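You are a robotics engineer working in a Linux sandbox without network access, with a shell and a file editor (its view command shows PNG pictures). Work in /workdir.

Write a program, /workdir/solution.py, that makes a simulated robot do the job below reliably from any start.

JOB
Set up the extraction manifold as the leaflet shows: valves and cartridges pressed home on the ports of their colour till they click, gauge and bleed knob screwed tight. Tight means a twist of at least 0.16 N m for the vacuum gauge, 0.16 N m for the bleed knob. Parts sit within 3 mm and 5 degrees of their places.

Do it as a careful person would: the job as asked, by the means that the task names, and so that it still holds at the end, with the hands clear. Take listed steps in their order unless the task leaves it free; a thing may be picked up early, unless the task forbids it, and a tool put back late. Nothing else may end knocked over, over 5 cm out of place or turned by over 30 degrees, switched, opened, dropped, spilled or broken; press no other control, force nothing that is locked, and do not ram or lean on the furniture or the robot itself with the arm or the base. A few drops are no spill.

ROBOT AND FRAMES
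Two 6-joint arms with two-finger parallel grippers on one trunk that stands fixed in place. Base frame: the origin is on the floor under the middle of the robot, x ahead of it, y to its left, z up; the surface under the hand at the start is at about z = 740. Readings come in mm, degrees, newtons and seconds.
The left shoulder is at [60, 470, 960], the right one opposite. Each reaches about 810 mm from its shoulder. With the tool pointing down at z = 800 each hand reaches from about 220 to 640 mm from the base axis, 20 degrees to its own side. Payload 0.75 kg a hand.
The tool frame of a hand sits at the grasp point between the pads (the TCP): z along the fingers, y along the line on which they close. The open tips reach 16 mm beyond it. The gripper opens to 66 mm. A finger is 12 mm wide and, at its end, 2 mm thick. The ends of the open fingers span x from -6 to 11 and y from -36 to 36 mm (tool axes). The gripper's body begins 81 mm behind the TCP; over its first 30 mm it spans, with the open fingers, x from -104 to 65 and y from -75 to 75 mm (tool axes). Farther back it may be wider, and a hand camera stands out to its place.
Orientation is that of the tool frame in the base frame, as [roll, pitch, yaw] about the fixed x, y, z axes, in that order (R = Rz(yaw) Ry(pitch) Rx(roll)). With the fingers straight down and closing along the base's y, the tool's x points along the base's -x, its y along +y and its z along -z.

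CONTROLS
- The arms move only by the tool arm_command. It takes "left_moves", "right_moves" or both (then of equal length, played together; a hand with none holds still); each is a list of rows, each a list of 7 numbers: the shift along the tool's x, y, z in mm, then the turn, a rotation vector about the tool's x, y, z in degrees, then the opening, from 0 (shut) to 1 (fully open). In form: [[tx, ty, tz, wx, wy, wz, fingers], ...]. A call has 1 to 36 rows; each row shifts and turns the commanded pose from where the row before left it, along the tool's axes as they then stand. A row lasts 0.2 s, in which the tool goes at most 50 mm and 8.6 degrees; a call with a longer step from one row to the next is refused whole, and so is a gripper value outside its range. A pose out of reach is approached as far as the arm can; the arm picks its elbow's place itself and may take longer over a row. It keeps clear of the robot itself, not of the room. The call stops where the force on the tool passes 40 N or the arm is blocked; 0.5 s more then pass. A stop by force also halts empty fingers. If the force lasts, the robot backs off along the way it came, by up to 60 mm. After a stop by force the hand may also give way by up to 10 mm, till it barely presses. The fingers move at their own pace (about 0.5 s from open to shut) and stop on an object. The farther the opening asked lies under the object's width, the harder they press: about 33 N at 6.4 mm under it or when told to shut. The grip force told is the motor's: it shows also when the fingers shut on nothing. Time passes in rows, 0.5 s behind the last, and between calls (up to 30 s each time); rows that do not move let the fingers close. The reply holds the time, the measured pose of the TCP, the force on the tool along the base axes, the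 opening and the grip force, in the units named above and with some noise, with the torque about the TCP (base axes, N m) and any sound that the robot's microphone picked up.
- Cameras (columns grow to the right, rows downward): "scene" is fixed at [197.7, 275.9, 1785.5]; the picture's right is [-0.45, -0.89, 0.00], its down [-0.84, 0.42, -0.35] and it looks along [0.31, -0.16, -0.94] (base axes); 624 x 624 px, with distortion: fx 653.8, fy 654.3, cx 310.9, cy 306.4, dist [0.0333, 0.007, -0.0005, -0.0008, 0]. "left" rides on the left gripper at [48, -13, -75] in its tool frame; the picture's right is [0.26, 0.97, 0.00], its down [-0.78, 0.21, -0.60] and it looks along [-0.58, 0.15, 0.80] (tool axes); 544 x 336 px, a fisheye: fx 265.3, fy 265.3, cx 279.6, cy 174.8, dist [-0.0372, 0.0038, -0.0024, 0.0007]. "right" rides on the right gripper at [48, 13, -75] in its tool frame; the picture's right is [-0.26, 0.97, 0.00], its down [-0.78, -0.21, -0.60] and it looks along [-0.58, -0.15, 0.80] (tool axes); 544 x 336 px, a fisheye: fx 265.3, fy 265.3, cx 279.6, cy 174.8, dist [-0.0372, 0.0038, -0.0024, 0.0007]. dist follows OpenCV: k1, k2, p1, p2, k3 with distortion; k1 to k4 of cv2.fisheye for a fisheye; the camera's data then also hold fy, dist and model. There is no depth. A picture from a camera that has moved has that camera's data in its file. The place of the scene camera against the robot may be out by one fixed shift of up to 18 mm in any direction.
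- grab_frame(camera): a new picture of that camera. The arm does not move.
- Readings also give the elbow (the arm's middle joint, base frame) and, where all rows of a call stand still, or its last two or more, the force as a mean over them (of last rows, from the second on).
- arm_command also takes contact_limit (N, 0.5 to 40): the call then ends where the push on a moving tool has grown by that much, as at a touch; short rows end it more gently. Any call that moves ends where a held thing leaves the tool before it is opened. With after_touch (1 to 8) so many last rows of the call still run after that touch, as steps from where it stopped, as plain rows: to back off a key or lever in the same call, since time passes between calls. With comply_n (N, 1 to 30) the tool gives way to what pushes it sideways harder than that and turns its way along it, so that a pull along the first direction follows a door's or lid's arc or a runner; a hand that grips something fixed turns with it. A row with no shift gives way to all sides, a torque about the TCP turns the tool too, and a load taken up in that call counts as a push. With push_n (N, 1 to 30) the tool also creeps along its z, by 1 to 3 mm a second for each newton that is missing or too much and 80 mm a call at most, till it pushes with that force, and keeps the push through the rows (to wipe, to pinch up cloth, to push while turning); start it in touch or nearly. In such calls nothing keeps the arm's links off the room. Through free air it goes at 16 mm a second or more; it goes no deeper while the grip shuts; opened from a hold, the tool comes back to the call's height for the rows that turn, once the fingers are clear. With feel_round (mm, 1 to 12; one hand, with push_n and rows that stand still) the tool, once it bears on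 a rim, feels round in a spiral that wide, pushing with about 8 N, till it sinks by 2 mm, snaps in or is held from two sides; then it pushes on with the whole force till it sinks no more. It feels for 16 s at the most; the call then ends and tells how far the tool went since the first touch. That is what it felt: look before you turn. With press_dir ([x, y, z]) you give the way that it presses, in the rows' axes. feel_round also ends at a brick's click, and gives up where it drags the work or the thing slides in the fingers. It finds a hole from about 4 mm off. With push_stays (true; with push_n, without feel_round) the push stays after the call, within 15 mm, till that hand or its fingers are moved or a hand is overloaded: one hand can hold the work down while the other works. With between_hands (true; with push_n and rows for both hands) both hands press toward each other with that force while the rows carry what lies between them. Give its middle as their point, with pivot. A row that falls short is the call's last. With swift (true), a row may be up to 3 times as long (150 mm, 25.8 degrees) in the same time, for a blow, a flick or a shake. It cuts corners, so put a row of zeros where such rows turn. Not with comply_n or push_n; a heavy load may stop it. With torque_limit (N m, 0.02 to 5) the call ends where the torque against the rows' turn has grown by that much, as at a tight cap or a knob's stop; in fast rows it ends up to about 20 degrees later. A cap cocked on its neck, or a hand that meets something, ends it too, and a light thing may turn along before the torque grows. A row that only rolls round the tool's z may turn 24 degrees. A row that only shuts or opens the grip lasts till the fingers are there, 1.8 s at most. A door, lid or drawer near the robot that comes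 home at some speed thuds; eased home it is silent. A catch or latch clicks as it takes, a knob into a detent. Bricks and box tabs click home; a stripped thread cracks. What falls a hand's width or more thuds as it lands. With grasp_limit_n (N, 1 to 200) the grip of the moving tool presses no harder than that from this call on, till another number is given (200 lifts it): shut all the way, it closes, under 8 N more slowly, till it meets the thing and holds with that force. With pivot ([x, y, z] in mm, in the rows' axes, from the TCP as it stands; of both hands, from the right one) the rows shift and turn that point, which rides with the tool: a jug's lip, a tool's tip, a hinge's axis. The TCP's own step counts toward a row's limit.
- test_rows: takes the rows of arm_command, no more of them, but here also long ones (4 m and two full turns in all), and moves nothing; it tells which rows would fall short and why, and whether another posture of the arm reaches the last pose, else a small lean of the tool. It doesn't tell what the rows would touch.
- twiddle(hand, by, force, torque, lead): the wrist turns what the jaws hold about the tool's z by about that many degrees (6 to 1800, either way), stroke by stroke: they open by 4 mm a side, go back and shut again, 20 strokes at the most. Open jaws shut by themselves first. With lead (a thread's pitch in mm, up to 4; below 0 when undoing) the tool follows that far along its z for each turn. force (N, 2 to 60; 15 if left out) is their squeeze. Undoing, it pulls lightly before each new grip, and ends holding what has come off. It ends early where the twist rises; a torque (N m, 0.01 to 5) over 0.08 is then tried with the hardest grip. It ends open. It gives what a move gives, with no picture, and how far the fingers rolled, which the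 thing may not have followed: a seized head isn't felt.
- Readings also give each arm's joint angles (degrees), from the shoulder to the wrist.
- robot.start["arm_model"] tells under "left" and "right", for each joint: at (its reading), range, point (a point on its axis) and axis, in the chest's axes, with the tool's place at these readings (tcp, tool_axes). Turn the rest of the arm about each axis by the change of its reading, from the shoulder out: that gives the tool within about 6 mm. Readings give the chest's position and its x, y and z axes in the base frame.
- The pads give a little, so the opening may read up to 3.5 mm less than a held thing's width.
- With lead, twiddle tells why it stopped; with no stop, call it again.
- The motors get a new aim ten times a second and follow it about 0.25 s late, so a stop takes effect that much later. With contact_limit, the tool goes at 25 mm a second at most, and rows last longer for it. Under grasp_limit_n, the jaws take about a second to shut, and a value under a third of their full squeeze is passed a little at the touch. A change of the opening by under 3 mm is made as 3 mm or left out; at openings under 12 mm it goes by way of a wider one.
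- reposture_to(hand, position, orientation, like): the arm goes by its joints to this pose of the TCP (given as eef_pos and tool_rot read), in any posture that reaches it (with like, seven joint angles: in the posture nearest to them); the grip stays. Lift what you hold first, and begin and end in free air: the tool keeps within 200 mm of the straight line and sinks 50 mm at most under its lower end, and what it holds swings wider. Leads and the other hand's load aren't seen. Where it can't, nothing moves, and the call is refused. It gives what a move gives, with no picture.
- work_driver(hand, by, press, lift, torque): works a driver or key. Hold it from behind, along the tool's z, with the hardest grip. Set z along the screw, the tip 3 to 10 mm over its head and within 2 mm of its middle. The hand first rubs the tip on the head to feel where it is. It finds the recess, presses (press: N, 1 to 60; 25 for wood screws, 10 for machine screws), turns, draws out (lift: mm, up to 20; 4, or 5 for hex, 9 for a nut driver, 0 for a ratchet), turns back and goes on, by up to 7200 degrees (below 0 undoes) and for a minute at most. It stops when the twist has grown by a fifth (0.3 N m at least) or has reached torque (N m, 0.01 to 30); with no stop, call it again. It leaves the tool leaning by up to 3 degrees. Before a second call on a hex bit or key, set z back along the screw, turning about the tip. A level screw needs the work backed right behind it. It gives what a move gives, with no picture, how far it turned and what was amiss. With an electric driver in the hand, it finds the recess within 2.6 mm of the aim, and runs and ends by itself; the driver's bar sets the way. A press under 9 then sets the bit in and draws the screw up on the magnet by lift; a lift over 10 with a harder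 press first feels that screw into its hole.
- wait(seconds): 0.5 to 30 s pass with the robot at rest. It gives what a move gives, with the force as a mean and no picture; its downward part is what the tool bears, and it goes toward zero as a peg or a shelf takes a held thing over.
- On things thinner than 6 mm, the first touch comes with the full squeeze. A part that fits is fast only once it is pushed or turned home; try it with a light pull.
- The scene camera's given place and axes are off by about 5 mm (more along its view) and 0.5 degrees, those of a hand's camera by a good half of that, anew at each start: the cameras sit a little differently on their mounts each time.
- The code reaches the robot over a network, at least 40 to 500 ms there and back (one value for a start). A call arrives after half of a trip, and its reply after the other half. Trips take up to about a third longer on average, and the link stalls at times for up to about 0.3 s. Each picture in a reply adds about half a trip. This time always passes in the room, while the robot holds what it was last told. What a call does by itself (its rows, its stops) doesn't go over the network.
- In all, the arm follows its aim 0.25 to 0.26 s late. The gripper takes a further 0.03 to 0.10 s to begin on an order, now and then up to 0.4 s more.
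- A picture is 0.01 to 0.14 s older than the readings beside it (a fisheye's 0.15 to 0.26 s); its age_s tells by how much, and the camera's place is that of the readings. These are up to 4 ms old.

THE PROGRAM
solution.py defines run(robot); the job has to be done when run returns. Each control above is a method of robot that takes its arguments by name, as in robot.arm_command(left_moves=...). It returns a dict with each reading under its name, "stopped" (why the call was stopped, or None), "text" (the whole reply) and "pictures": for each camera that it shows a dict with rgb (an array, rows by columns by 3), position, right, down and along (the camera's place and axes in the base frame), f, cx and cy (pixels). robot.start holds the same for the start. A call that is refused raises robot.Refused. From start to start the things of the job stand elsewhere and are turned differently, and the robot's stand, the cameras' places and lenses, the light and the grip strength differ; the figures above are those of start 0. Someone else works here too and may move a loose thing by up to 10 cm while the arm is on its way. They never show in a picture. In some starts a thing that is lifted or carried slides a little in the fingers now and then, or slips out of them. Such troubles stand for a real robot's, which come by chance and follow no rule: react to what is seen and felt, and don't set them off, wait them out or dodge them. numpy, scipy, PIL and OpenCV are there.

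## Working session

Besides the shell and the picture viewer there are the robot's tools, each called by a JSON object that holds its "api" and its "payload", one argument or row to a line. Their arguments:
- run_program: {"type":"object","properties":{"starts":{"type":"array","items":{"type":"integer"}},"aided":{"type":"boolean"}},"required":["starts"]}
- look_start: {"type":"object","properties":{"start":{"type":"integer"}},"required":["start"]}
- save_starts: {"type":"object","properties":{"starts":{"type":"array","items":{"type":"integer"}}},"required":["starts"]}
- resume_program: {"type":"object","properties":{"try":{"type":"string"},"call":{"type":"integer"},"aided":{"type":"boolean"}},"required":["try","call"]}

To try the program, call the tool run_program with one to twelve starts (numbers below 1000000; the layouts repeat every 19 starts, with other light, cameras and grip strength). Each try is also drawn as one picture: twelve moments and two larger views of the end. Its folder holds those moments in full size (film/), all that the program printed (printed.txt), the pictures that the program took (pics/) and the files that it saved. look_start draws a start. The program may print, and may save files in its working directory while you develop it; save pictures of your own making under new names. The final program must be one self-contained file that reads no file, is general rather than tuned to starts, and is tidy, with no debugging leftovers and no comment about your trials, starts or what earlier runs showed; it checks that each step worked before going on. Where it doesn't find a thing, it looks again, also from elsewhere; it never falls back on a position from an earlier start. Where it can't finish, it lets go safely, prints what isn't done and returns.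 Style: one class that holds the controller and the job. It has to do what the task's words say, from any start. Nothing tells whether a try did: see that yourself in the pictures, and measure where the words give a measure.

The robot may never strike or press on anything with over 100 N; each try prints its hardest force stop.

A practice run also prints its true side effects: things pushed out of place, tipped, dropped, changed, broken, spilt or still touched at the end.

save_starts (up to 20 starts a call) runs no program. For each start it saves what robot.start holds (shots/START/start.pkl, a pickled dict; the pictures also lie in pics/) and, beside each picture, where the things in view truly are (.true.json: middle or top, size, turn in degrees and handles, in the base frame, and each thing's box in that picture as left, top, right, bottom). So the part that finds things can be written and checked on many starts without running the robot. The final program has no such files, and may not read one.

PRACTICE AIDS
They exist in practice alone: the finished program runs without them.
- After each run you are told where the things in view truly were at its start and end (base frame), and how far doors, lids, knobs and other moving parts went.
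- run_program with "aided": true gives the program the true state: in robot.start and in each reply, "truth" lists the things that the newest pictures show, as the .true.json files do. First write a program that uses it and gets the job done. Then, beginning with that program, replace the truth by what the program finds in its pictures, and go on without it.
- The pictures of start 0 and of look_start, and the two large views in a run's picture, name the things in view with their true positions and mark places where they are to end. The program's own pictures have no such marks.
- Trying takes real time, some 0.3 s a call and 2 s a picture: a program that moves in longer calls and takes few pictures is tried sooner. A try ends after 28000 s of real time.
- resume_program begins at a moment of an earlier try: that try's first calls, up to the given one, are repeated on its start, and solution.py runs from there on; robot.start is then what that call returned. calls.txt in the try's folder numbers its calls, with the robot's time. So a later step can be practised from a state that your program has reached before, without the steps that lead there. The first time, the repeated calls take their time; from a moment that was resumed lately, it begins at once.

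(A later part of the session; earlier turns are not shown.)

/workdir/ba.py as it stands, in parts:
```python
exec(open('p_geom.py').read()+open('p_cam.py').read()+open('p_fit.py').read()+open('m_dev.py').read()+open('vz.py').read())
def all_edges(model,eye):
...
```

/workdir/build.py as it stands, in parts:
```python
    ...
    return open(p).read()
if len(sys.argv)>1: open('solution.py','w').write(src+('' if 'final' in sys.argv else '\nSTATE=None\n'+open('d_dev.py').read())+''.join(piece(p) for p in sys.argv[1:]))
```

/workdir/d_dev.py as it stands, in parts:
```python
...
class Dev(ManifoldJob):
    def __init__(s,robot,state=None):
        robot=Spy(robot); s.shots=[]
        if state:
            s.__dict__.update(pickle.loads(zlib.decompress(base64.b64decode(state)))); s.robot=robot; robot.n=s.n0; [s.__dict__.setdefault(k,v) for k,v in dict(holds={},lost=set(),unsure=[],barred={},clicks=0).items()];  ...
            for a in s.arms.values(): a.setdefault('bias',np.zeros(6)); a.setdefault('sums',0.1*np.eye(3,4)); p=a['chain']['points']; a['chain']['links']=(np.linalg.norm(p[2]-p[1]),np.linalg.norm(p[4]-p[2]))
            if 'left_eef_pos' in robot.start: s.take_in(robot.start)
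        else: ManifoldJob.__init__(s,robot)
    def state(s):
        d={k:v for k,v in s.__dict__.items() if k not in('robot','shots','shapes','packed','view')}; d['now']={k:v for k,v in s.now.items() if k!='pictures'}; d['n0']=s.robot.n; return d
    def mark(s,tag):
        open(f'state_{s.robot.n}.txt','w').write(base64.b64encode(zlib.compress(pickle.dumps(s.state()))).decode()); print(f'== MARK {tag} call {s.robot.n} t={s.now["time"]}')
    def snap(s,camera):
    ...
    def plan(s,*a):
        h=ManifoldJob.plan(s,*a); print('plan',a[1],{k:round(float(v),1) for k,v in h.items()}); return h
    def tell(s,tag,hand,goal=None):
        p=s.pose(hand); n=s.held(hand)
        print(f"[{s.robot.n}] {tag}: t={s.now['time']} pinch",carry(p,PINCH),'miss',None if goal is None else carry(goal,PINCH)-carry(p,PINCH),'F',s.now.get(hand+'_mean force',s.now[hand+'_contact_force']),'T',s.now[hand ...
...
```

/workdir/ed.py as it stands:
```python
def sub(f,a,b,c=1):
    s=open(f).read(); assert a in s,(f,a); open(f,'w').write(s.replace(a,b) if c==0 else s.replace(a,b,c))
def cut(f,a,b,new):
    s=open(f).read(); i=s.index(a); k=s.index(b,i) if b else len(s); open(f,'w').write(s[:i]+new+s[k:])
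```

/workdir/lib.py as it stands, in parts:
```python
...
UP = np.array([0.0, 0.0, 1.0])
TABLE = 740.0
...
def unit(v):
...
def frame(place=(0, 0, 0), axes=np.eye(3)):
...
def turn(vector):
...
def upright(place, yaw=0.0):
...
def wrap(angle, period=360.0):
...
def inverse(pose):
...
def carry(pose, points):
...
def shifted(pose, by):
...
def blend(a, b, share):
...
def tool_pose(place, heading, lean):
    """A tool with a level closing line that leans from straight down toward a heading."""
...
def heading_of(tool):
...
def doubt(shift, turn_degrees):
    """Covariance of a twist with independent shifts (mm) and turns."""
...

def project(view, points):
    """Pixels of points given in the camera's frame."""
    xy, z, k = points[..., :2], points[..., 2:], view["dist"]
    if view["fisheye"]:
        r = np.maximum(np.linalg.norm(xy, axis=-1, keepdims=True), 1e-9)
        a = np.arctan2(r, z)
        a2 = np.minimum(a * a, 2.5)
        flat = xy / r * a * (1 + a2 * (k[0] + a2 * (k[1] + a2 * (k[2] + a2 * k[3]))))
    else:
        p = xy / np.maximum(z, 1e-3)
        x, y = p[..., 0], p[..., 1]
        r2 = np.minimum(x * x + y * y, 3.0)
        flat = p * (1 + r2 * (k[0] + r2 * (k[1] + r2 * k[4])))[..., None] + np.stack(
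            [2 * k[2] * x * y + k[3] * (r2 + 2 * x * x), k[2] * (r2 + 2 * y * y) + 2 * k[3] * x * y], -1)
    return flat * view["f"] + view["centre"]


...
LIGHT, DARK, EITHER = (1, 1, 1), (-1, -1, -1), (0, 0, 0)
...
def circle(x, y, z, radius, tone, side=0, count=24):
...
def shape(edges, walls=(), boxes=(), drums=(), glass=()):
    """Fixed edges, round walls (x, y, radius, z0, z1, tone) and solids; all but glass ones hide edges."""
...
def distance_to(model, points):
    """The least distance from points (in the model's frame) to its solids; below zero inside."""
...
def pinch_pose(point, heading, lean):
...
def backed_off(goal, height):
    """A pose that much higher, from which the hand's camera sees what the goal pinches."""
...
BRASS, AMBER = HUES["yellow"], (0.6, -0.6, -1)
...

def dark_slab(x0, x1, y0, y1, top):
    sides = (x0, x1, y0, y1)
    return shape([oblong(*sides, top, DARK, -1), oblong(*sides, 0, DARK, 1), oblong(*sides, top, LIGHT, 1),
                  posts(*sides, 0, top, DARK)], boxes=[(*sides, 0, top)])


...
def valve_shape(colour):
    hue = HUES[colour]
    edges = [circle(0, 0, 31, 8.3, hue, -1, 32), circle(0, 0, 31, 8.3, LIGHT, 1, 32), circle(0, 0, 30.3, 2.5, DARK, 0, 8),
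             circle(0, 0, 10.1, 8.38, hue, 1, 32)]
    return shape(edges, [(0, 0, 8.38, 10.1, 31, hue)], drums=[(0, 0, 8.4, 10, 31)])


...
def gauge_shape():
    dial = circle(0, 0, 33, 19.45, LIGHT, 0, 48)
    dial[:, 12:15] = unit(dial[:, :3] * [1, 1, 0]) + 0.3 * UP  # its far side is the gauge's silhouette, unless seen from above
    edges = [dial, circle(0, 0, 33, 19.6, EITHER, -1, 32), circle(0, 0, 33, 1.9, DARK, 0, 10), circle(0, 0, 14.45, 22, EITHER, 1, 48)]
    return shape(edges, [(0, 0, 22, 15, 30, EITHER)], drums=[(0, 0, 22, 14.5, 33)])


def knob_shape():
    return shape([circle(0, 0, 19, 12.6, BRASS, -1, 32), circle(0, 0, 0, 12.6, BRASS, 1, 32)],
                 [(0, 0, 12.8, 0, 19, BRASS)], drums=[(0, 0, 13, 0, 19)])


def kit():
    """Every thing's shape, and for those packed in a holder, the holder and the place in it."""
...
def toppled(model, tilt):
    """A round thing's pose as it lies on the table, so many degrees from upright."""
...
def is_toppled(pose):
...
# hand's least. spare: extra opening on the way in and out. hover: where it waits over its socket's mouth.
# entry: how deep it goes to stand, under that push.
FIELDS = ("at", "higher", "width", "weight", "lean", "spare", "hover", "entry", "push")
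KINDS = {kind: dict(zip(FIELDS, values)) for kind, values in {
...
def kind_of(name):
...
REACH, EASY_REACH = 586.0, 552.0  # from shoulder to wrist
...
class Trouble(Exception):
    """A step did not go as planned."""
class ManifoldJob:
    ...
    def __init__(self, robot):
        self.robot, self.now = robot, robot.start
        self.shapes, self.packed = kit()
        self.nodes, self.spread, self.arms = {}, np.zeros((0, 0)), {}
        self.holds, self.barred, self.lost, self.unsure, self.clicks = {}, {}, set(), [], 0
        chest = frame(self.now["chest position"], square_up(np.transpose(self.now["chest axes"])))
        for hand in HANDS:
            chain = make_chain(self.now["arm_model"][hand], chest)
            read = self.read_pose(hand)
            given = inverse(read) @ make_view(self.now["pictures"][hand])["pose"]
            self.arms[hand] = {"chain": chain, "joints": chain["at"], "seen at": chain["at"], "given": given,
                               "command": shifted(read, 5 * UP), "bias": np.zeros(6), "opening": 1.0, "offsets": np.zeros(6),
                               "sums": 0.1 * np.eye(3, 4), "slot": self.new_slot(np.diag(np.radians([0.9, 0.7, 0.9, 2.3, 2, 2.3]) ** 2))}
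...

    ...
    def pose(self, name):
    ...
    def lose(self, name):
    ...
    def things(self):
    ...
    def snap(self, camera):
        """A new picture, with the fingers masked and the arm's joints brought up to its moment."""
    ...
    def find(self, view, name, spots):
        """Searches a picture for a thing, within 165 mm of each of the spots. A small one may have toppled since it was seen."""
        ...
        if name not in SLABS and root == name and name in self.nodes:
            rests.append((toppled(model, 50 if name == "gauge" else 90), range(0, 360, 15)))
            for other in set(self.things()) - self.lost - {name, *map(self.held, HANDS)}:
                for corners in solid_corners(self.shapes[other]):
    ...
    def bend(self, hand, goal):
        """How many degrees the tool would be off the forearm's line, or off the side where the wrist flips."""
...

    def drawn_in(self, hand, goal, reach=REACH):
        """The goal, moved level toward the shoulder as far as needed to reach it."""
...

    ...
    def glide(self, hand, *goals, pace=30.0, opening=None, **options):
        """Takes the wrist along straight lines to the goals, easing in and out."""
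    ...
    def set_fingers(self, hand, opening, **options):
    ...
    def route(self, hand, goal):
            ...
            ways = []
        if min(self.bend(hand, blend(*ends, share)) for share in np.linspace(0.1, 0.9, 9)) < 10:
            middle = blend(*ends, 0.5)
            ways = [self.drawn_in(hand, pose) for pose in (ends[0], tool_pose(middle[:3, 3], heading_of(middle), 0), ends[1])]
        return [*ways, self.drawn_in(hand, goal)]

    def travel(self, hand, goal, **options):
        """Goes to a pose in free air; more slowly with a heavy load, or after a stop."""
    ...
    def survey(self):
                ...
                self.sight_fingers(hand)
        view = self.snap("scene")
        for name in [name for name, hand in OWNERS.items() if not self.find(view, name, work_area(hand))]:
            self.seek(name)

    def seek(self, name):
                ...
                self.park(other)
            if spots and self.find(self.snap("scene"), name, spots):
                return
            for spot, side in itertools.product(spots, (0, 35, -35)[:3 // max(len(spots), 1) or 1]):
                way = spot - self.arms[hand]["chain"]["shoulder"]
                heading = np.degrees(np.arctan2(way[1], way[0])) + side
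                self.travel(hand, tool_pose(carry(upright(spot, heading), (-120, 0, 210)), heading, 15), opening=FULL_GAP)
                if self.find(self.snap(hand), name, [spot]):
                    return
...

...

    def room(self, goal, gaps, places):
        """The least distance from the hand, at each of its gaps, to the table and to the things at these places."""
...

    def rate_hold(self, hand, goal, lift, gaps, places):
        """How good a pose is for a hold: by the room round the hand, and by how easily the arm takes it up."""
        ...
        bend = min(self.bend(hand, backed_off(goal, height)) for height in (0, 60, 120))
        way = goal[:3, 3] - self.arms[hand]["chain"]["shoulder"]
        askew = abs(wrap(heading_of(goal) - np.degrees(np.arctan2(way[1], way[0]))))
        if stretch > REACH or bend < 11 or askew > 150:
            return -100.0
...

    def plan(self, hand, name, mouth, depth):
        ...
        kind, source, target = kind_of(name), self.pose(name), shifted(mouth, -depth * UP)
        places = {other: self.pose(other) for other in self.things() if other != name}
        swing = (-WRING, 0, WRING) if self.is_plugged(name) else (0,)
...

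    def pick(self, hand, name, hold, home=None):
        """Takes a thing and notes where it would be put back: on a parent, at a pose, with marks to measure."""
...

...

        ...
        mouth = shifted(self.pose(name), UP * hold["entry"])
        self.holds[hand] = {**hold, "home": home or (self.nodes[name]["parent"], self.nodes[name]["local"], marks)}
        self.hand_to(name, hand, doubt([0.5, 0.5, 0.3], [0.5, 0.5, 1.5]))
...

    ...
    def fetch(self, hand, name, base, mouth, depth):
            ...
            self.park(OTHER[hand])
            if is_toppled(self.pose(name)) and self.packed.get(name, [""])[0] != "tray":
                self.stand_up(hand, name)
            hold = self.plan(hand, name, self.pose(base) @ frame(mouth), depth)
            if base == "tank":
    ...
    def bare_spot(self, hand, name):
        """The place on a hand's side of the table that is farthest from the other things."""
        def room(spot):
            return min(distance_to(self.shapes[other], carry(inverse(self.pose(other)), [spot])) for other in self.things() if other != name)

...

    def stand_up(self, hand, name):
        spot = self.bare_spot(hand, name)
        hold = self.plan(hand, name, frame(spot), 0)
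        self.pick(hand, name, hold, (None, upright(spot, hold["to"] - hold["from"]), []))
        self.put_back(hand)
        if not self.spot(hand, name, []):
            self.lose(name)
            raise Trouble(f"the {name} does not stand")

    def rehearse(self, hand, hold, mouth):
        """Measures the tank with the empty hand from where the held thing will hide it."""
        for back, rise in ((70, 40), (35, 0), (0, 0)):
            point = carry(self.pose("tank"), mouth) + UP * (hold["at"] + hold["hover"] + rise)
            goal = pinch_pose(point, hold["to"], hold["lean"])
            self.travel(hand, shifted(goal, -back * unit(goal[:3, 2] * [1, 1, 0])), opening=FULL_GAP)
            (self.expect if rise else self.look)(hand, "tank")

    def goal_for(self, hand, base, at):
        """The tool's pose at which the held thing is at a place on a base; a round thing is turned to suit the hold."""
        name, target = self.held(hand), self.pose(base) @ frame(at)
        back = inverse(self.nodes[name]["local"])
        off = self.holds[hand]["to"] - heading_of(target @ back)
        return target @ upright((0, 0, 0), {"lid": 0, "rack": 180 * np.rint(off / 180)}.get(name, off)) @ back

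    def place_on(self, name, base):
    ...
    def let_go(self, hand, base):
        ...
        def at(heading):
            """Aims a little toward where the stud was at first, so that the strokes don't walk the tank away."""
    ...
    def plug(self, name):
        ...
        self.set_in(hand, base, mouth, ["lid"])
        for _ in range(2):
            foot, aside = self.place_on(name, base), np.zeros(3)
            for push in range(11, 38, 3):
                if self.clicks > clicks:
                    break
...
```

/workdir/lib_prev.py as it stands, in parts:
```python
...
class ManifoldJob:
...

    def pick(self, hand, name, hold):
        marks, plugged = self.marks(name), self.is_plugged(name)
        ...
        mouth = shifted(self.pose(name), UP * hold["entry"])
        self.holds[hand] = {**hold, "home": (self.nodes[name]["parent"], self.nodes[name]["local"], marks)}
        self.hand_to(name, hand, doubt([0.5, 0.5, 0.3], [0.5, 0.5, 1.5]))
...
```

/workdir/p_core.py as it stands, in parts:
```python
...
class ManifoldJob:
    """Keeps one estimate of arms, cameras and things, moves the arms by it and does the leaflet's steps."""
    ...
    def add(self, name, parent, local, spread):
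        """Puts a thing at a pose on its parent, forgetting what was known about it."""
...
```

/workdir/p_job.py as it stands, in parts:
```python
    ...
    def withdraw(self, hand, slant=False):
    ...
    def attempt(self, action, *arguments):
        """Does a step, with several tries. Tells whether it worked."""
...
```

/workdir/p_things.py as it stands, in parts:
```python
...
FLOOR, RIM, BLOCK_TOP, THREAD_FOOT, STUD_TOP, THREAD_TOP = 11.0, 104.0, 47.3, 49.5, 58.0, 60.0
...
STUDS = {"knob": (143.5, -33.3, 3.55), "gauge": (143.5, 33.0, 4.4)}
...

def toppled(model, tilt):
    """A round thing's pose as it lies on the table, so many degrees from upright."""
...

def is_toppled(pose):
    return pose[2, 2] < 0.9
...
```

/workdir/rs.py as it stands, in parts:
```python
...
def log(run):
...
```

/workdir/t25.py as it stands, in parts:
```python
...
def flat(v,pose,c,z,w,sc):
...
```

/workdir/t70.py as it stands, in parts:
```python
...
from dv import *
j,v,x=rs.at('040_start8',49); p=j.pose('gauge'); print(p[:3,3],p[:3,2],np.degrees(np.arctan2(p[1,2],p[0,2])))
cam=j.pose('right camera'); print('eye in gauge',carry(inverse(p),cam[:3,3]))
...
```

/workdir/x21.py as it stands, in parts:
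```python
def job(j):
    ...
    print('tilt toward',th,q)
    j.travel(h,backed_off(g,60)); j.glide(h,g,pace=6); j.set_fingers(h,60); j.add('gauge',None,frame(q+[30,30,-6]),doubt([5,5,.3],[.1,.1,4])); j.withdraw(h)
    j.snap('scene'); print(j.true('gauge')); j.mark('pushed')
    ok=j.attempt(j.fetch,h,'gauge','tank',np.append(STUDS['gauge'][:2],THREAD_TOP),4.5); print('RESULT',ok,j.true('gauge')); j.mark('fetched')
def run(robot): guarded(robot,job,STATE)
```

View /workdir/v/a.png

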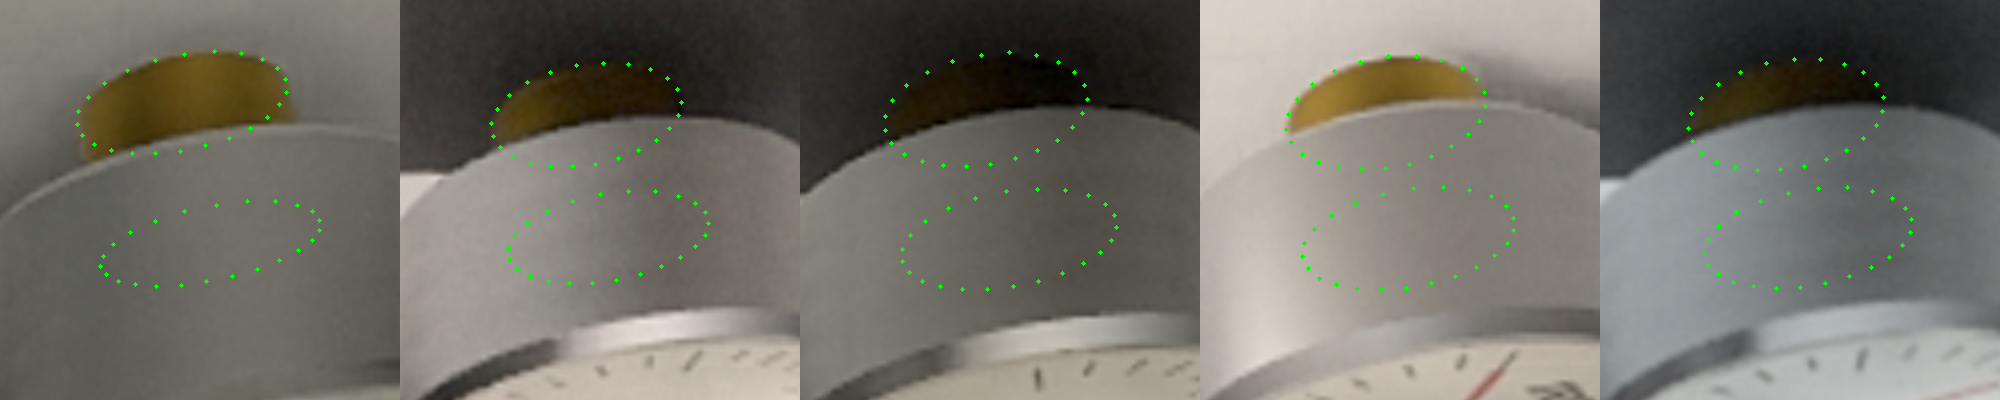

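```bash
cd /workdir && python3 - <<'EOF'
from ed import *
sub('p_things.py','''def dark_slab(''','''def underside(radius, z0, z1, tone):
    """The ends of a drum's silhouette as they show from below."""
    edges = np.vstack([circle(0, 0, -z0, radius, tone, -1), circle(0, 0, -z1, radius, tone, 1)])
    edges[len(edges) // 2:, 12:15] = UP
    return edges * np.r_[np.tile([1, 1, -1], 5), 1, 1, 1]


def dark_slab(''')
sub('p_things.py','''circle(0, 0, 14.45, 22, EITHER, 1, 48)]
    return shape(edges, [(0, 0, 22, 15, 30, EITHER)], drums=[(0, 0, 22, 14.5, 33)])''','''circle(0, 0, 14.45, 22, EITHER, 1, 48),
             underside(21.8, 14.45, 31.5, EITHER), underside(9.8, 0, 14, BRASS)]
    return shape(edges, [(0, 0, 22, 15, 30, EITHER), (0, 0, 9.8, 1, 14, BRASS)], drums=[(0, 0, 22, 14.5, 33)])''')
sub('p_things.py','''circle(0, 0, 0, 12.6, BRASS, 1, 32)],
''','''circle(0, 0, 0, 12.6, BRASS, 1, 32), underside(12.6, 0, 19, BRASS)],
''')
sub('p_things.py','''             circle(0, 0, 10.1, 8.38, hue, 1, 32)]''','''             circle(0, 0, 10.1, 8.38, hue, 1, 32), underside(8.3, 10.1, 31, hue)]''')
sub('p_core.py','''            rests.append((toppled(model, 50 if name == "gauge" else 90), range(0, 360, 15)))
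''','''            rests += [(toppled(model, tilt), range(0, 360, 15)) for tilt in ((50, 90) if name == "gauge" else (90,))]
            if not view["fisheye"]:
                flat["free"] = changes(self.first_scene, view["image"])
''')
sub('p_cam.py','''def project(view''','''def changes(before, after):
    """Where two pictures of a fixed camera differ, and a margin round that."""
    difference = np.abs(cv2.GaussianBlur(after - before, (0, 0), 2.0)).max(2)
    return cv2.dilate(np.uint8(difference > max(0.03, 4 * np.median(difference))), np.ones((17, 17), np.uint8)) > 0


def project(view''')
sub('p_core.py','''set(), [], 0
''','''set(), [], 0
        self.first_scene = None
''')
sub('p_job.py','''        view = self.snap("scene")
        for name in [name''','''        view = self.snap("scene")
        self.first_scene = view["image"]
        for name in [name''')
sub('p_job.py','''            if spots and self.find(self.snap("scene"), name, spots):
                return
            for spot, side in itertools.product(spots, (0, 35, -35)[:3 // max(len(spots), 1) or 1]):
                way = spot - self.arms[hand]["chain"]["shoulder"]
                heading = np.degrees(np.arctan2(way[1], way[0])) + side
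''','''            if spots and self.find(self.snap("scene"), name, spots):
                if not is_toppled(self.pose(name)):
                    return
                spots = [self.pose(name)[:3, 3]]  # which way it lies shows only from near by
            for spot, side in itertools.product(spots, (0, 35, -35) if len(spots) == 1 else (0,)):
                heading = self.bearing(hand, frame(spot))[0] + side
''')
sub('p_move.py','''    def drawn_in(''','''    def bearing(self, hand, goal):
        """The heading from the shoulder to the tool, and by how much the tool's own heading differs from it."""
        way = goal[:3, 3] - self.arms[hand]["chain"]["shoulder"]
        ahead = np.degrees(np.arctan2(way[1], way[0]))
        return ahead, wrap(heading_of(goal) - ahead)

    def drawn_in(''')
sub('p_move.py','''        if min(self.bend(hand, blend(*ends, share)) for share in np.linspace(0.1, 0.9, 9)) < 10:
            middle = blend(*ends, 0.5)
            ways = [self.drawn_in(hand, pose) for pose in (ends[0], tool_pose(middle[:3, 3], heading_of(middle), 0), ends[1])]''',
'''        headings = [sum(self.bearing(hand, end)) for end in ends]
        if np.ptp(headings) > 160 or min(self.bend(hand, blend(*ends, share)) for share in np.linspace(0.1, 0.9, 9)) < 10:
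            middle = tool_pose(blend(*ends, 0.5)[:3, 3], np.mean(headings), 0)
            ways = [self.drawn_in(hand, pose) for pose in (ends[0], middle, ends[1])]''')
sub('p_job.py','''        way = goal[:3, 3] - self.arms[hand]["chain"]["shoulder"]
        askew = abs(wrap(heading_of(goal) - np.degrees(np.arctan2(way[1], way[0]))))
        if stretch > REACH or bend < 11 or askew > 150:''','''        askew = abs(self.bearing(hand, goal)[1])
        if stretch > REACH or bend < 11 or askew > 135 or goal[2, 2] > -0.4:''')
sub('p_job.py','''            if is_toppled(self.pose(name)) and self.packed.get(name, [""])[0] != "tray":
                self.stand_up(hand, name)
''','''            for _ in range(2):
                if is_toppled(self.pose(name)):
                    self.stand_up(hand, name)
''')
cut('p_job.py','    def stand_up(','    def rehearse(','''    def stand_up(self, hand, name):
        """Takes a toppled thing to a bare spot. If it can't be stood there, it is laid with its top toward the arm."""
        kind, source, spot, places = kind_of(name), self.pose(name), self.bare_spot(hand, name), self.places_without(name)
        gaps, back = (kind["width"], kind["width"] + kind["spare"]), unit(self.arms[hand]["chain"]["shoulder"] - spot)
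        lying = shifted(source, -np.append(source[:2, 3], TABLE))
        targets = [upright(spot, yaw) @ rest for rest in (lying, np.eye(4))[:1 + kind["stands"]] for yaw in range(0, 360, 15)]
        grips = [(self.rate_hold(hand, source @ pinch_pose(UP * kind["at"], side, lean), 20, gaps, places) - 0.04 * abs(lean - 20), side, lean)
                 for side in range(0, 360, 10) for lean in range(-28, 141, 8)]
        score, side, lean, target = max(
            ((ease + self.rate_hold(hand, target @ pinch_pose(UP * kind["at"], side, lean), 20, gaps, places)
              + (6 * back @ target[:3, 2] if is_toppled(target) else 12), side, lean, target)
             for ease, side, lean in sorted(grips)[-50:] for target in targets), key=lambda option: option[0])
        if score < -25:
            raise Trouble(f"the {name} lies out of reach")
        self.pick(hand, name, {**kind, "from": side, "lean": lean, "to": self.bearing(hand, target)[0]})
        goal = target @ inverse(self.nodes[name]["local"])
        self.travel(hand, backed_off(goal, 50))
        self.glide(hand, shifted(goal, 8 * UP), shifted(goal, -2 * UP), pace=6)
        self.let_go(hand, None)
        if not self.spot(hand, name, []):
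            self.lose(name)
            raise Trouble(f"the {name} did not stay where it was put")

''')
sub('p_job.py','def pick(self, hand, name, hold, home=None):','def pick(self, hand, name, hold):')
sub('p_job.py','"home": home or (','"home": (')
sub('p_job.py','{other: self.pose(other) for other in self.things() if other != name}','self.places_without(name)',0)
sub('p_job.py','''    def room(self, goal, gaps''','''    def places_without(self, name):
        return {other: self.pose(other) for other in self.things() if other != name}

    def room(self, goal, gaps''')
sub('p_job.py','''            return min(distance_to(self.shapes[other], carry(inverse(self.pose(other)), [spot])) for other in self.things() if other != name)''',
'''            return min(distance_to(self.shapes[other], carry(inverse(pose), [spot])) for other, pose in self.places_without(name).items())''')
sub('p_things.py','''# entry: how deep it goes to stand, under that push.
FIELDS = ("at", "higher", "width", "weight", "lean", "spare", "hover", "entry", "push")''','''# entry: how deep it goes to stand, under that push. stands: whether it does so on the bare table.
FIELDS = ("at", "higher", "width", "weight", "lean", "spare", "hover", "entry", "push", "stands")''')
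s=open('p_things.py').read()
import re
s=re.sub(r'(    "(?:rack|vial|knob|gauge|lid)": \([^)]*)\)',r'\1, True)',s); s=re.sub(r'(    "(?:valve|cartridge)": \([^)]*)\)',r'\1, False)',s); open('p_things.py','w').write(s)
sub('p_job.py','''            for _ in range(2):
                if is_toppled(self.pose(name)):''','''            for _ in range(1 + kind_of(name)["stands"]):
                if is_toppled(self.pose(name)):''')
# dev: keep the first scene out of the per-shot state
sub('d_dev.py',"if k not in('robot','shots','shapes','packed','view')}","if k not in('robot','shots','shapes','packed','view','first_scene')}")
sub('d_dev.py',"zlib.compress(pickle.dumps(s.state()))).decode()); print","zlib.compress(pickle.dumps({**s.state(),'first_scene':np.float16(s.first_scene)}))).decode()); print")
sub('d_dev.py',"s.shapes,s.packed=kit()\n","s.shapes,s.packed=kit(); s.first_scene=np.float32(getattr(s,'first_scene',0))\n")
EOF
grep -n '"vial": (\|"valve": (' p_things.py; python3 build.py xall.py && cat > t67.py <<'EOF'
import rs,sys,numpy as np,time
from lib import *
for run,n in [('040_start4',46),('040_start8',46),('040_start2',45),('040_start10',46),('040_start13',45),('040_start16',46)]:
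    j,v,x=rs.at(run,n); first=[s['n'] for s in rs.log(run)['shots'] if 'scene' in s['view']['camera']][0]; j.first_scene=rs.at(run,first)[1]['image']; t=time.time()
    ok=j.find(v,'gauge',[j.pose('gauge')[:3,3]]); p=j.pose('gauge'); T=[t for t in x['truth'] if 'gauge' in t['name']][0]
    print(run,ok,carry(p,UP*16.5)-T['centre'],p[:3,2],T['tilt'],round(time.time()-t,1),changes(j.first_scene,v['image']).mean())
j,v,x=rs.at('040_start8',49); ok=j.find(v,'gauge',[j.pose('gauge')[:3,3]]); print(ok,j.pose('gauge')[:3,2])
j,v,x=rs.at('040_start4',41); ok=j.find(v,'gauge',[j.pose('gauge')[:3,3]]); print(ok,j.pose('gauge')[:3,2:].T)
j,v,x=rs.at('040_start2',40); ok=j.find(v,'gauge',[j.pose('gauge')[:3,3]]); print(ok,j.pose('gauge')[:3,2:].T)
EOF
python3 t67.py
```

```text
126:    "vial": (64, 5, 22.0, 0.2, 16, 10, 14, 4.0, 3, True),
130:    "valve": (24, 5, 16.8, 0.0, 20, 16, 12, 2.8, 9, False),
040_start4 True [-3.76  4.09  0.02] [-0.24 -0.97  0.  ] 90 1.4 0.012910400230111769
040_start8 True [-10.46  10.64   0.12] [-0.33 -0.69  0.64] 50 1.7 0.21827488083497698
040_start2 True [-0.55  4.39  0.09] [-0.77  0.03  0.64] 50 1.4 0.011292426857330704
040_start10 True [-9.48  6.53  0.07] [0.6  0.48 0.64] 51 1.4 0.01712226742274819
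040_start13 True [2.03 7.85 0.23] [ 0.71 -0.28  0.65] 51 1.4 0.021370089579224195
040_start16 True [-4.79  1.91  0.24] [ 0.02 -0.76  0.65] 50 1.5 0.01962884204470743
True [-0.77 -0.08  0.63]
False [[   0.      0.      1.  ]
 [ 687.41 -205.11  740.  ]]
False [[  -0.12   -0.99    0.  ]
 [ 759.88 -210.37  761.95]]
```

```bash
cd /workdir && python3 - <<'EOF'
from ed import *
cut('p_things.py','def toppled(model, tilt):','def is_toppled','''def topples(name, model):
    """The poses in which a round thing may lie on the table."""
    tilts = [turn([np.radians(tilt), 0, 0]) for tilt in ((50, 90, 180) if name == "gauge" else (90,))]
    return [frame(-UP * (model["edges"][:, :3] @ axes[2]).min(), axes) for axes in tilts]


''')
sub('p_core.py','''            rests += [(toppled(model, tilt), range(0, 360, 15)) for tilt in ((50, 90) if name == "gauge" else (90,))]
''','''            rests += [(rest, range(0, 360, 15)) for rest in topples(name, model)]
''')
sub('p_job.py','''        lying = shifted(source, -np.append(source[:2, 3], TABLE))
        targets = [upright(spot, yaw) @ rest for rest in (lying, np.eye(4))[:1 + kind["stands"]] for yaw in range(0, 360, 15)]
''','''        rests = topples(name, self.shapes[name])[:2] + [np.eye(4)] * kind["stands"]
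        targets = [upright(spot, yaw) @ rest for rest in rests for yaw in range(0, 360, 15)]
''')
sub('p_job.py','range(-28, 141, 8)','range(-28, 200, 8)')
sub('p_job.py','(6 * back @ target[:3, 2] if is_toppled(target) else 12)','(5 * (back + UP) @ target[:3, 2] if is_toppled(target) else 14)')
sub('p_job.py','for _ in range(1 + kind_of(name)["stands"]):','for _ in range(3 if kind_of(name)["stands"] else 1):')
s=open('x21.py').read()
s=s.replace("    j.travel(h,backed_off(g,60)); j.glide(h,g,pace=6); j.set_fingers(h,60); j.add('gauge',None,frame(q+[30,30,-6]),doubt([5,5,.3],[.1,.1,4])); j.withdraw(h)\n",
"""    try: j.travel(h,backed_off(g,60)); j.glide(h,g,pace=6); j.set_fingers(h,60); j.add('gauge',None,frame(q+[30,30,-6]),doubt([5,5,.3],[.1,.1,4])); j.withdraw(h); j.lost.add('gauge')
    except Trouble as t: print(t)
""").replace("    ok=j.attempt(j.fetch,h,'gauge','tank',np.append(STUDS['gauge'][:2],THREAD_TOP),4.5)","    j.attempt(j.recover,False); ok=j.attempt(j.fetch,h,'gauge','tank',np.append(STUDS['gauge'][:2],THREAD_TOP),4.5)")
open('x21.py','w').write(s)
sub('d_dev.py','''    def tell(s''','''    def pick(s,hand,name,hold):
        print('pick',name,hold['from'],hold['lean'],s.pose(name)[:3,2]*100); ManifoldJob.pick(s,hand,name,hold)
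    def tell(s''')
sub('d_dev.py',"print('plan',a[1],{k:round(float(v),1) for k,v in h.items()})","print('plan',a[1],{k:round(float(v),1) for k,v in h.items() if k in('at','to','ease','score')})")
EOF
python3 build.py x21.py
```

```text
(no output)
```

{"api": "run_program", "payload": {
  "starts": [2,4,8,15,3,9],
  "aided": true
}}

```text
start 2: the program ran to its end; ended at 201 s after 83 calls; force stops 0; side effects: sp gauge is still touched; picture: runs/041_start2/film.png
truly, at the start (base frame, mm): vial rack middle [387.0, 349.0, 781.0], turned -70.0 degrees; amber vial middle [500.0, 450.0, 782.0], turned -73.0 degrees; amber vial middle [513.0, 406.0, 782.0], turned -73.0 degrees; amber vial middle [527.0, 362.0, 782.0], turned -73.0 degrees; amber vial middle [540.0, 318.0, 782.0], turned -73.0 degrees; manifold lid middle [757.0, 340.0, 760.0], turned -67.0 degrees; flow valve middle [413.0, -241.0, 764.0], turned -75.0 degrees; flow valve middle [390.0, -153.0, 764.0], turned -75.0 degrees; flow valve middle [425.0, -286.0, 764.0], turned -75.0 degrees; flow valve middle [402.0, -197.0, 764.0], turned -75.0 degrees; extraction cartridge middle [450.0, -184.0, 786.0], turned -75.0 degrees; extraction cartridge middle [473.0, -273.0, 786.0], turned -75.0 degrees; extraction cartridge middle [438.0, -140.0, 786.0], turned -75.0 degrees; extraction cartridge middle [462.0, -229.0, 786.0], turned -75.0 degrees; vacuum gauge middle [575.0, -218.0, 757.0], turned -96.0 degrees; bleed knob middle [655.0, -328.0, 750.0], turned -54.0 degrees
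truly, at the end (base frame, mm): vial rack middle [387.0, 349.0, 781.0], turned -70.0 degrees; amber vial middle [500.0, 450.0, 782.0], turned -73.0 degrees; amber vial middle [513.0, 406.0, 782.0], turned -73.0 degrees; amber vial middle [527.0, 362.0, 782.0], turned -73.0 degrees; amber vial middle [540.0, 318.0, 782.0], turned -73.0 degrees; manifold lid middle [757.0, 340.0, 760.0], turned -67.0 degrees; flow valve middle [413.0, -241.0, 764.0], turned -75.0 degrees; flow valve middle [390.0, -153.0, 764.0], turned -75.0 degrees; flow valve middle [425.0, -286.0, 764.0], turned -75.0 degrees; flow valve middle [402.0, -197.0, 764.0], turned -75.0 degrees; extraction cartridge middle [450.0, -184.0, 786.0], turned -75.0 degrees; extraction cartridge middle [473.0, -273.0, 786.0], turned -75.0 degrees; extraction cartridge middle [438.0, -140.0, 786.0], turned -75.0 degrees; extraction cartridge middle [462.0, -229.0, 786.0], turned -75.0 degrees; vacuum gauge middle [619.0, -221.0, 775.0], turned -120.0 degrees; bleed knob middle [655.0, -328.0, 750.0], turned -54.0 degrees

start 4: the program ran to its end; ended at 201 s after 85 calls; force stops 0; side effects: sp gauge is still touched; picture: runs/041_start4/film.png
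truly, at the start (base frame, mm): vial rack middle [415.0, 297.0, 781.0], turned -126.0 degrees; amber vial middle [572.0, 456.0, 782.0], turned -90.0 degrees; amber vial middle [572.0, 410.0, 782.0], turned -90.0 degrees; amber vial middle [572.0, 364.0, 782.0], turned -90.0 degrees; amber vial middle [571.0, 318.0, 782.0], turned -90.0 degrees; manifold lid middle [708.0, 345.0, 760.0], turned -95.0 degrees; flow valve middle [448.0, -264.0, 764.0], turned -115.0 degrees; flow valve middle [487.0, -181.0, 764.0], turned -115.0 degrees; flow valve middle [428.0, -306.0, 764.0], turned -115.0 degrees; flow valve middle [467.0, -223.0, 764.0], turned -115.0 degrees; extraction cartridge middle [513.0, -244.0, 786.0], turned -115.0 degrees; extraction cartridge middle [474.0, -327.0, 787.0], turned -115.0 degrees; extraction cartridge middle [532.0, -202.0, 786.0], turned -115.0 degrees; extraction cartridge middle [493.0, -286.0, 787.0], turned -115.0 degrees; vacuum gauge middle [664.0, -216.0, 757.0], turned -114.0 degrees; bleed knob middle [626.0, -304.0, 750.0], turned -65.0 degrees
truly, at the end (base frame, mm): vial rack middle [415.0, 297.0, 781.0], turned -126.0 degrees; amber vial middle [572.0, 456.0, 782.0], turned -90.0 degrees; amber vial middle [572.0, 410.0, 782.0], turned -90.0 degrees; amber vial middle [572.0, 364.0, 782.0], turned -90.0 degrees; amber vial middle [571.0, 318.0, 782.0], turned -90.0 degrees; manifold lid middle [708.0, 345.0, 760.0], turned -95.0 degrees; flow valve middle [448.0, -264.0, 764.0], turned -115.0 degrees; flow valve middle [487.0, -181.0, 764.0], turned -115.0 degrees; flow valve middle [428.0, -306.0, 764.0], turned -115.0 degrees; flow valve middle [467.0, -223.0, 764.0], turned -115.0 degrees; extraction cartridge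 middle [513.0, -244.0, 786.0], turned -115.0 degrees; extraction cartridge middle [474.0, -327.0, 787.0], turned -115.0 degrees; extraction cartridge middle [532.0, -202.0, 786.0], turned -115.0 degrees; extraction cartridge middle [493.0, -286.0, 787.0], turned -115.0 degrees; vacuum gauge middle [384.0, -103.0, 774.0], turned -120.0 degrees; bleed knob middle [626.0, -304.0, 750.0], turned -65.0 degrees

start 8: the program ran to its end; ended at 206 s after 83 calls; force stops 0; side effects: sp gauge is still touched; picture: runs/041_start8/film.png
truly, at the start (base frame, mm): vial rack middle [491.0, 376.0, 781.0], turned -76.0 degrees; amber vial middle [605.0, 411.0, 782.0], turned -94.0 degrees; amber vial middle [602.0, 365.0, 782.0], turned -94.0 degrees; amber vial middle [599.0, 319.0, 782.0], turned -94.0 degrees; amber vial middle [596.0, 273.0, 782.0], turned -94.0 degrees; manifold lid middle [755.0, 334.0, 760.0], turned -94.0 degrees; flow valve middle [441.0, -300.0, 765.0], turned -66.0 degrees; flow valve middle [403.0, -217.0, 764.0], turned -66.0 degrees; flow valve middle [460.0, -342.0, 765.0], turned -66.0 degrees; flow valve middle [422.0, -259.0, 764.0], turned -66.0 degrees; extraction cartridge middle [467.0, -238.0, 786.0], turned -66.0 degrees; extraction cartridge middle [505.0, -322.0, 787.0], turned -66.0 degrees; extraction cartridge middle [448.0, -196.0, 786.0], turned -66.0 degrees; extraction cartridge middle [486.0, -280.0, 786.0], turned -66.0 degrees; vacuum gauge middle [598.0, -237.0, 757.0], turned -98.0 degrees; bleed knob middle [582.0, -331.0, 750.0], turned -69.0 degrees
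truly, at the end (base frame, mm): vial rack middle [491.0, 376.0, 781.0], turned -76.0 degrees; amber vial middle [605.0, 411.0, 782.0], turned -94.0 degrees; amber vial middle [602.0, 365.0, 782.0], turned -94.0 degrees; amber vial middle [599.0, 319.0, 782.0], turned -94.0 degrees; amber vial middle [596.0, 273.0, 782.0], turned -94.0 degrees; manifold lid middle [755.0, 334.0, 760.0], turned -94.0 degrees; flow valve middle [441.0, -300.0, 765.0], turned -66.0 degrees; flow valve middle [403.0, -217.0, 764.0], turned -66.0 degrees; flow valve middle [460.0, -342.0, 765.0], turned -66.0 degrees; flow valve middle [422.0, -259.0, 764.0], turned -66.0 degrees; extraction cartridge middle [467.0, -238.0, 786.0], turned -66.0 degrees; extraction cartridge middle [505.0, -322.0, 787.0], turned -66.0 degrees; extraction cartridge middle [486.0, -280.0, 786.0], turned -66.0 degrees; vacuum gauge middle [625.0, -221.0, 773.0], turned 82.0 degrees; bleed knob middle [582.0, -331.0, 750.0], turned -69.0 degrees; cartridge block middle [454.0, -269.0, 749.0], turned -66.0 degrees

start 15: the program ran to its end; ended at 207 s after 83 calls; force stops 0; side effects: sp gauge is still touched; picture: runs/041_start15/film.png
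truly, at the start (base frame, mm): vial rack middle [408.0, 285.0, 781.0], turned -93.0 degrees; amber vial middle [608.0, 411.0, 782.0], turned -92.0 degrees; amber vial middle [606.0, 365.0, 782.0], turned -92.0 degrees; amber vial middle [605.0, 319.0, 782.0], turned -92.0 degrees; amber vial middle [603.0, 273.0, 782.0], turned -92.0 degrees; manifold lid middle [742.0, 355.0, 760.0], turned -69.0 degrees; flow valve middle [354.0, -172.0, 764.0], turned -109.0 degrees; flow valve middle [384.0, -84.0, 764.0], turned -109.0 degrees; flow valve middle [340.0, -215.0, 764.0], turned -109.0 degrees; flow valve middle [369.0, -128.0, 764.0], turned -109.0 degrees; extraction cartridge middle [416.0, -144.0, 786.0], turned -109.0 degrees; extraction cartridge middle [387.0, -231.0, 786.0], turned -109.0 degrees; extraction cartridge middle [431.0, -100.0, 786.0], turned -109.0 degrees; extraction cartridge middle [402.0, -188.0, 786.0], turned -109.0 degrees; vacuum gauge middle [581.0, -171.0, 757.0], turned -121.0 degrees; bleed knob middle [506.0, -266.0, 750.0], turned -74.0 degrees
truly, at the end (base frame, mm): vial rack middle [408.0, 285.0, 781.0], turned -93.0 degrees; amber vial middle [608.0, 411.0, 782.0], turned -92.0 degrees; amber vial middle [606.0, 365.0, 782.0], turned -92.0 degrees; amber vial middle [605.0, 319.0, 782.0], turned -92.0 degrees; amber vial middle [603.0, 273.0, 782.0], turned -92.0 degrees; manifold lid middle [742.0, 355.0, 760.0], turned -69.0 degrees; flow valve middle [354.0, -172.0, 764.0], turned -109.0 degrees; flow valve middle [384.0, -84.0, 764.0], turned -109.0 degrees; flow valve middle [340.0, -215.0, 764.0], turned -109.0 degrees; flow valve middle [369.0, -128.0, 764.0], turned -109.0 degrees; extraction cartridge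 middle [416.0, -144.0, 786.0], turned -109.0 degrees; extraction cartridge middle [387.0, -231.0, 786.0], turned -109.0 degrees; extraction cartridge middle [431.0, -100.0, 786.0], turned -109.0 degrees; extraction cartridge middle [402.0, -188.0, 786.0], turned -109.0 degrees; vacuum gauge middle [621.0, -221.0, 773.0], turned -111.0 degrees; bleed knob middle [506.0, -266.0, 750.0], turned -74.0 degrees

start 3: the program ran to its end; ended at 203 s after 85 calls; force stops 0; side effects: sp gauge is still touched; sp gauge does not stay where it was left; picture: runs/041_start3/film.png
truly, at the start (base frame, mm): vial rack middle [410.0, 281.0, 781.0], turned -86.0 degrees; amber vial middle [528.0, 375.0, 782.0], turned -83.0 degrees; amber vial middle [534.0, 330.0, 782.0], turned -83.0 degrees; amber vial middle [539.0, 284.0, 782.0], turned -83.0 degrees; amber vial middle [545.0, 238.0, 782.0], turned -83.0 degrees; manifold lid middle [766.0, 358.0, 760.0], turned -106.0 degrees; flow valve middle [434.0, -304.0, 765.0], turned -64.0 degrees; flow valve middle [394.0, -221.0, 764.0], turned -64.0 degrees; flow valve middle [453.0, -345.0, 765.0], turned -64.0 degrees; flow valve middle [414.0, -262.0, 764.0], turned -64.0 degrees; extraction cartridge middle [459.0, -241.0, 786.0], turned -64.0 degrees; extraction cartridge middle [499.0, -324.0, 787.0], turned -64.0 degrees; extraction cartridge middle [439.0, -199.0, 786.0], turned -64.0 degrees; extraction cartridge middle [479.0, -282.0, 786.0], turned -64.0 degrees; vacuum gauge middle [604.0, -184.0, 757.0], turned -118.0 degrees; bleed knob middle [586.0, -291.0, 750.0], turned -71.0 degrees
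truly, at the end (base frame, mm): vial rack middle [410.0, 281.0, 781.0], turned -86.0 degrees; amber vial middle [528.0, 375.0, 782.0], turned -83.0 degrees; amber vial middle [534.0, 330.0, 782.0], turned -83.0 degrees; amber vial middle [539.0, 284.0, 782.0], turned -83.0 degrees; amber vial middle [545.0, 238.0, 782.0], turned -83.0 degrees; manifold lid middle [766.0, 358.0, 760.0], turned -106.0 degrees; flow valve middle [434.0, -304.0, 765.0], turned -64.0 degrees; flow valve middle [394.0, -221.0, 764.0], turned -64.0 degrees; flow valve middle [453.0, -345.0, 765.0], turned -64.0 degrees; flow valve middle [414.0, -262.0, 764.0], turned -64.0 degrees; extraction cartridge middle [459.0, -241.0, 786.0], turned -64.0 degrees; extraction cartridge middle [499.0, -324.0, 787.0], turned -64.0 degrees; extraction cartridge middle [439.0, -199.0, 786.0], turned -64.0 degrees; extraction cartridge middle [479.0, -282.0, 786.0], turned -64.0 degrees; vacuum gauge middle [381.0, -99.0, 776.0], turned 3.0 degrees; bleed knob middle [586.0, -291.0, 750.0], turned -71.0 degrees

start 9: the program ran to its end; ended at 211 s after 84 calls; force stops 0; side effects: sp gauge is still touched; picture: runs/041_start9/film.png
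truly, at the start (base frame, mm): vial rack middle [459.0, 331.0, 781.0], turned -81.0 degrees; amber vial middle [622.0, 314.0, 782.0], turned -89.0 degrees; amber vial middle [622.0, 268.0, 782.0], turned -89.0 degrees; amber vial middle [623.0, 222.0, 782.0], turned -89.0 degrees; amber vial middle [624.0, 176.0, 782.0], turned -89.0 degrees; manifold lid middle [738.0, 356.0, 760.0], turned -81.0 degrees; flow valve middle [391.0, -257.0, 764.0], turned -76.0 degrees; flow valve middle [368.0, -168.0, 764.0], turned -76.0 degrees; flow valve middle [402.0, -302.0, 764.0], turned -76.0 degrees; flow valve middle [379.0, -213.0, 764.0], turned -76.0 degrees; extraction cartridge middle [428.0, -200.0, 786.0], turned -76.0 degrees; extraction cartridge middle [451.0, -290.0, 786.0], turned -76.0 degrees; extraction cartridge middle [417.0, -156.0, 786.0], turned -76.0 degrees; extraction cartridge middle [439.0, -245.0, 786.0], turned -76.0 degrees; vacuum gauge middle [645.0, -214.0, 757.0], turned -123.0 degrees; bleed knob middle [542.0, -252.0, 750.0], turned -110.0 degrees
truly, at the end (base frame, mm): vial rack middle [459.0, 331.0, 781.0], turned -81.0 degrees; amber vial middle [622.0, 314.0, 782.0], turned -89.0 degrees; amber vial middle [622.0, 268.0, 782.0], turned -89.0 degrees; amber vial middle [623.0, 222.0, 782.0], turned -89.0 degrees; amber vial middle [624.0, 176.0, 782.0], turned -89.0 degrees; manifold lid middle [738.0, 356.0, 760.0], turned -81.0 degrees; flow valve middle [391.0, -257.0, 764.0], turned -76.0 degrees; flow valve middle [368.0, -168.0, 764.0], turned -76.0 degrees; flow valve middle [402.0, -302.0, 764.0], turned -76.0 degrees; flow valve middle [379.0, -213.0, 764.0], turned -76.0 degrees; extraction cartridge middle [428.0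, -200.0, 786.0], turned -76.0 degrees; extraction cartridge middle [451.0, -290.0, 786.0], turned -76.0 degrees; extraction cartridge middle [417.0, -156.0, 786.0], turned -76.0 degrees; extraction cartridge middle [439.0, -245.0, 786.0], turned -76.0 degrees; vacuum gauge middle [623.0, -182.0, 771.0], turned -162.0 degrees; bleed knob middle [542.0, -252.0, 750.0], turned -110.0 degrees
```

```bash
cd /workdir && ls && wc -l p_*.py && python3 sm.py 041 | head -80
```

```text
B_cartridge.pkl
B_gauge.pkl
B_knob.pkl
B_lid.pkl
B_rack.pkl
B_valve.pkl
B_vial.pkl
G.pkl
ba.py
bb.py
build.py
bx.py
d_dev.py
dv.py
ed.py
fits.pkl
lag.pkl
lib.py
lib_old.py
lib_prev.py
m_dev.py
mounts.pkl
old
p_cam.py
p_core.py
p_fit.py
p_geom.py
p_hand.py
p_job.py
p_move.py
p_run.py
p_things.py
pics
pr.py
rs.py
runs
shots
show.py
sm.py
solution.py
start0
t1.py
t10.py
t11.py
t12.py
t13.py
t14.py
t15.py
t16.py
t17.py
t18.py
t19.py
t2.py
t20.py
t21.py
t22.py
t23.py
t24.py
t25.py
t26.py
t27.py
t28.py
t3.py
t30.py
t31.py
t32.py
t33.py
t34.py
t35.py
t36.py
t37.py
t4.py
t40.py
t41.py
t42.py
t43.py
t44.py
t45.py
t46.py
t5.py
t50.py
t51.py
t52.py
t53.py
t54.py
t55.py
t56.py
t57.py
t58.py
t59.py
t6.py
t60.py
t61.py
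t62.py
t63.py
t64.py
t65.py
t66.py
t67.py
t68.py
t69.py
t7.py
t70.py
t8.py
t9.py
t_ortho.py
v
vz.py
x1.py
x10.py
x11.py
x12.py
x13.py
x14.py
x15.py
x16.py
x17.py
x18.py
x19.py
x2.py
x21.py
x3.py
x4.py
x5.py
x6.py
x7.py
x8.py
x9.py
xall.py
xbase.py
   90 p_cam.py
  251 p_core.py
  223 p_fit.py
  145 p_geom.py
   94 p_hand.py
  521 p_job.py
  207 p_move.py
    4 p_run.py
  135 p_things.py
 1670 total
041_start2 marks 13 34 83 83
041_start3 marks 13 33 85 85
041_start4 marks 13 33 85 85
041_start8 marks 13 36 83 83
041_start9 marks 13 33 84 84
041_start15 marks 13 36 83 83
```

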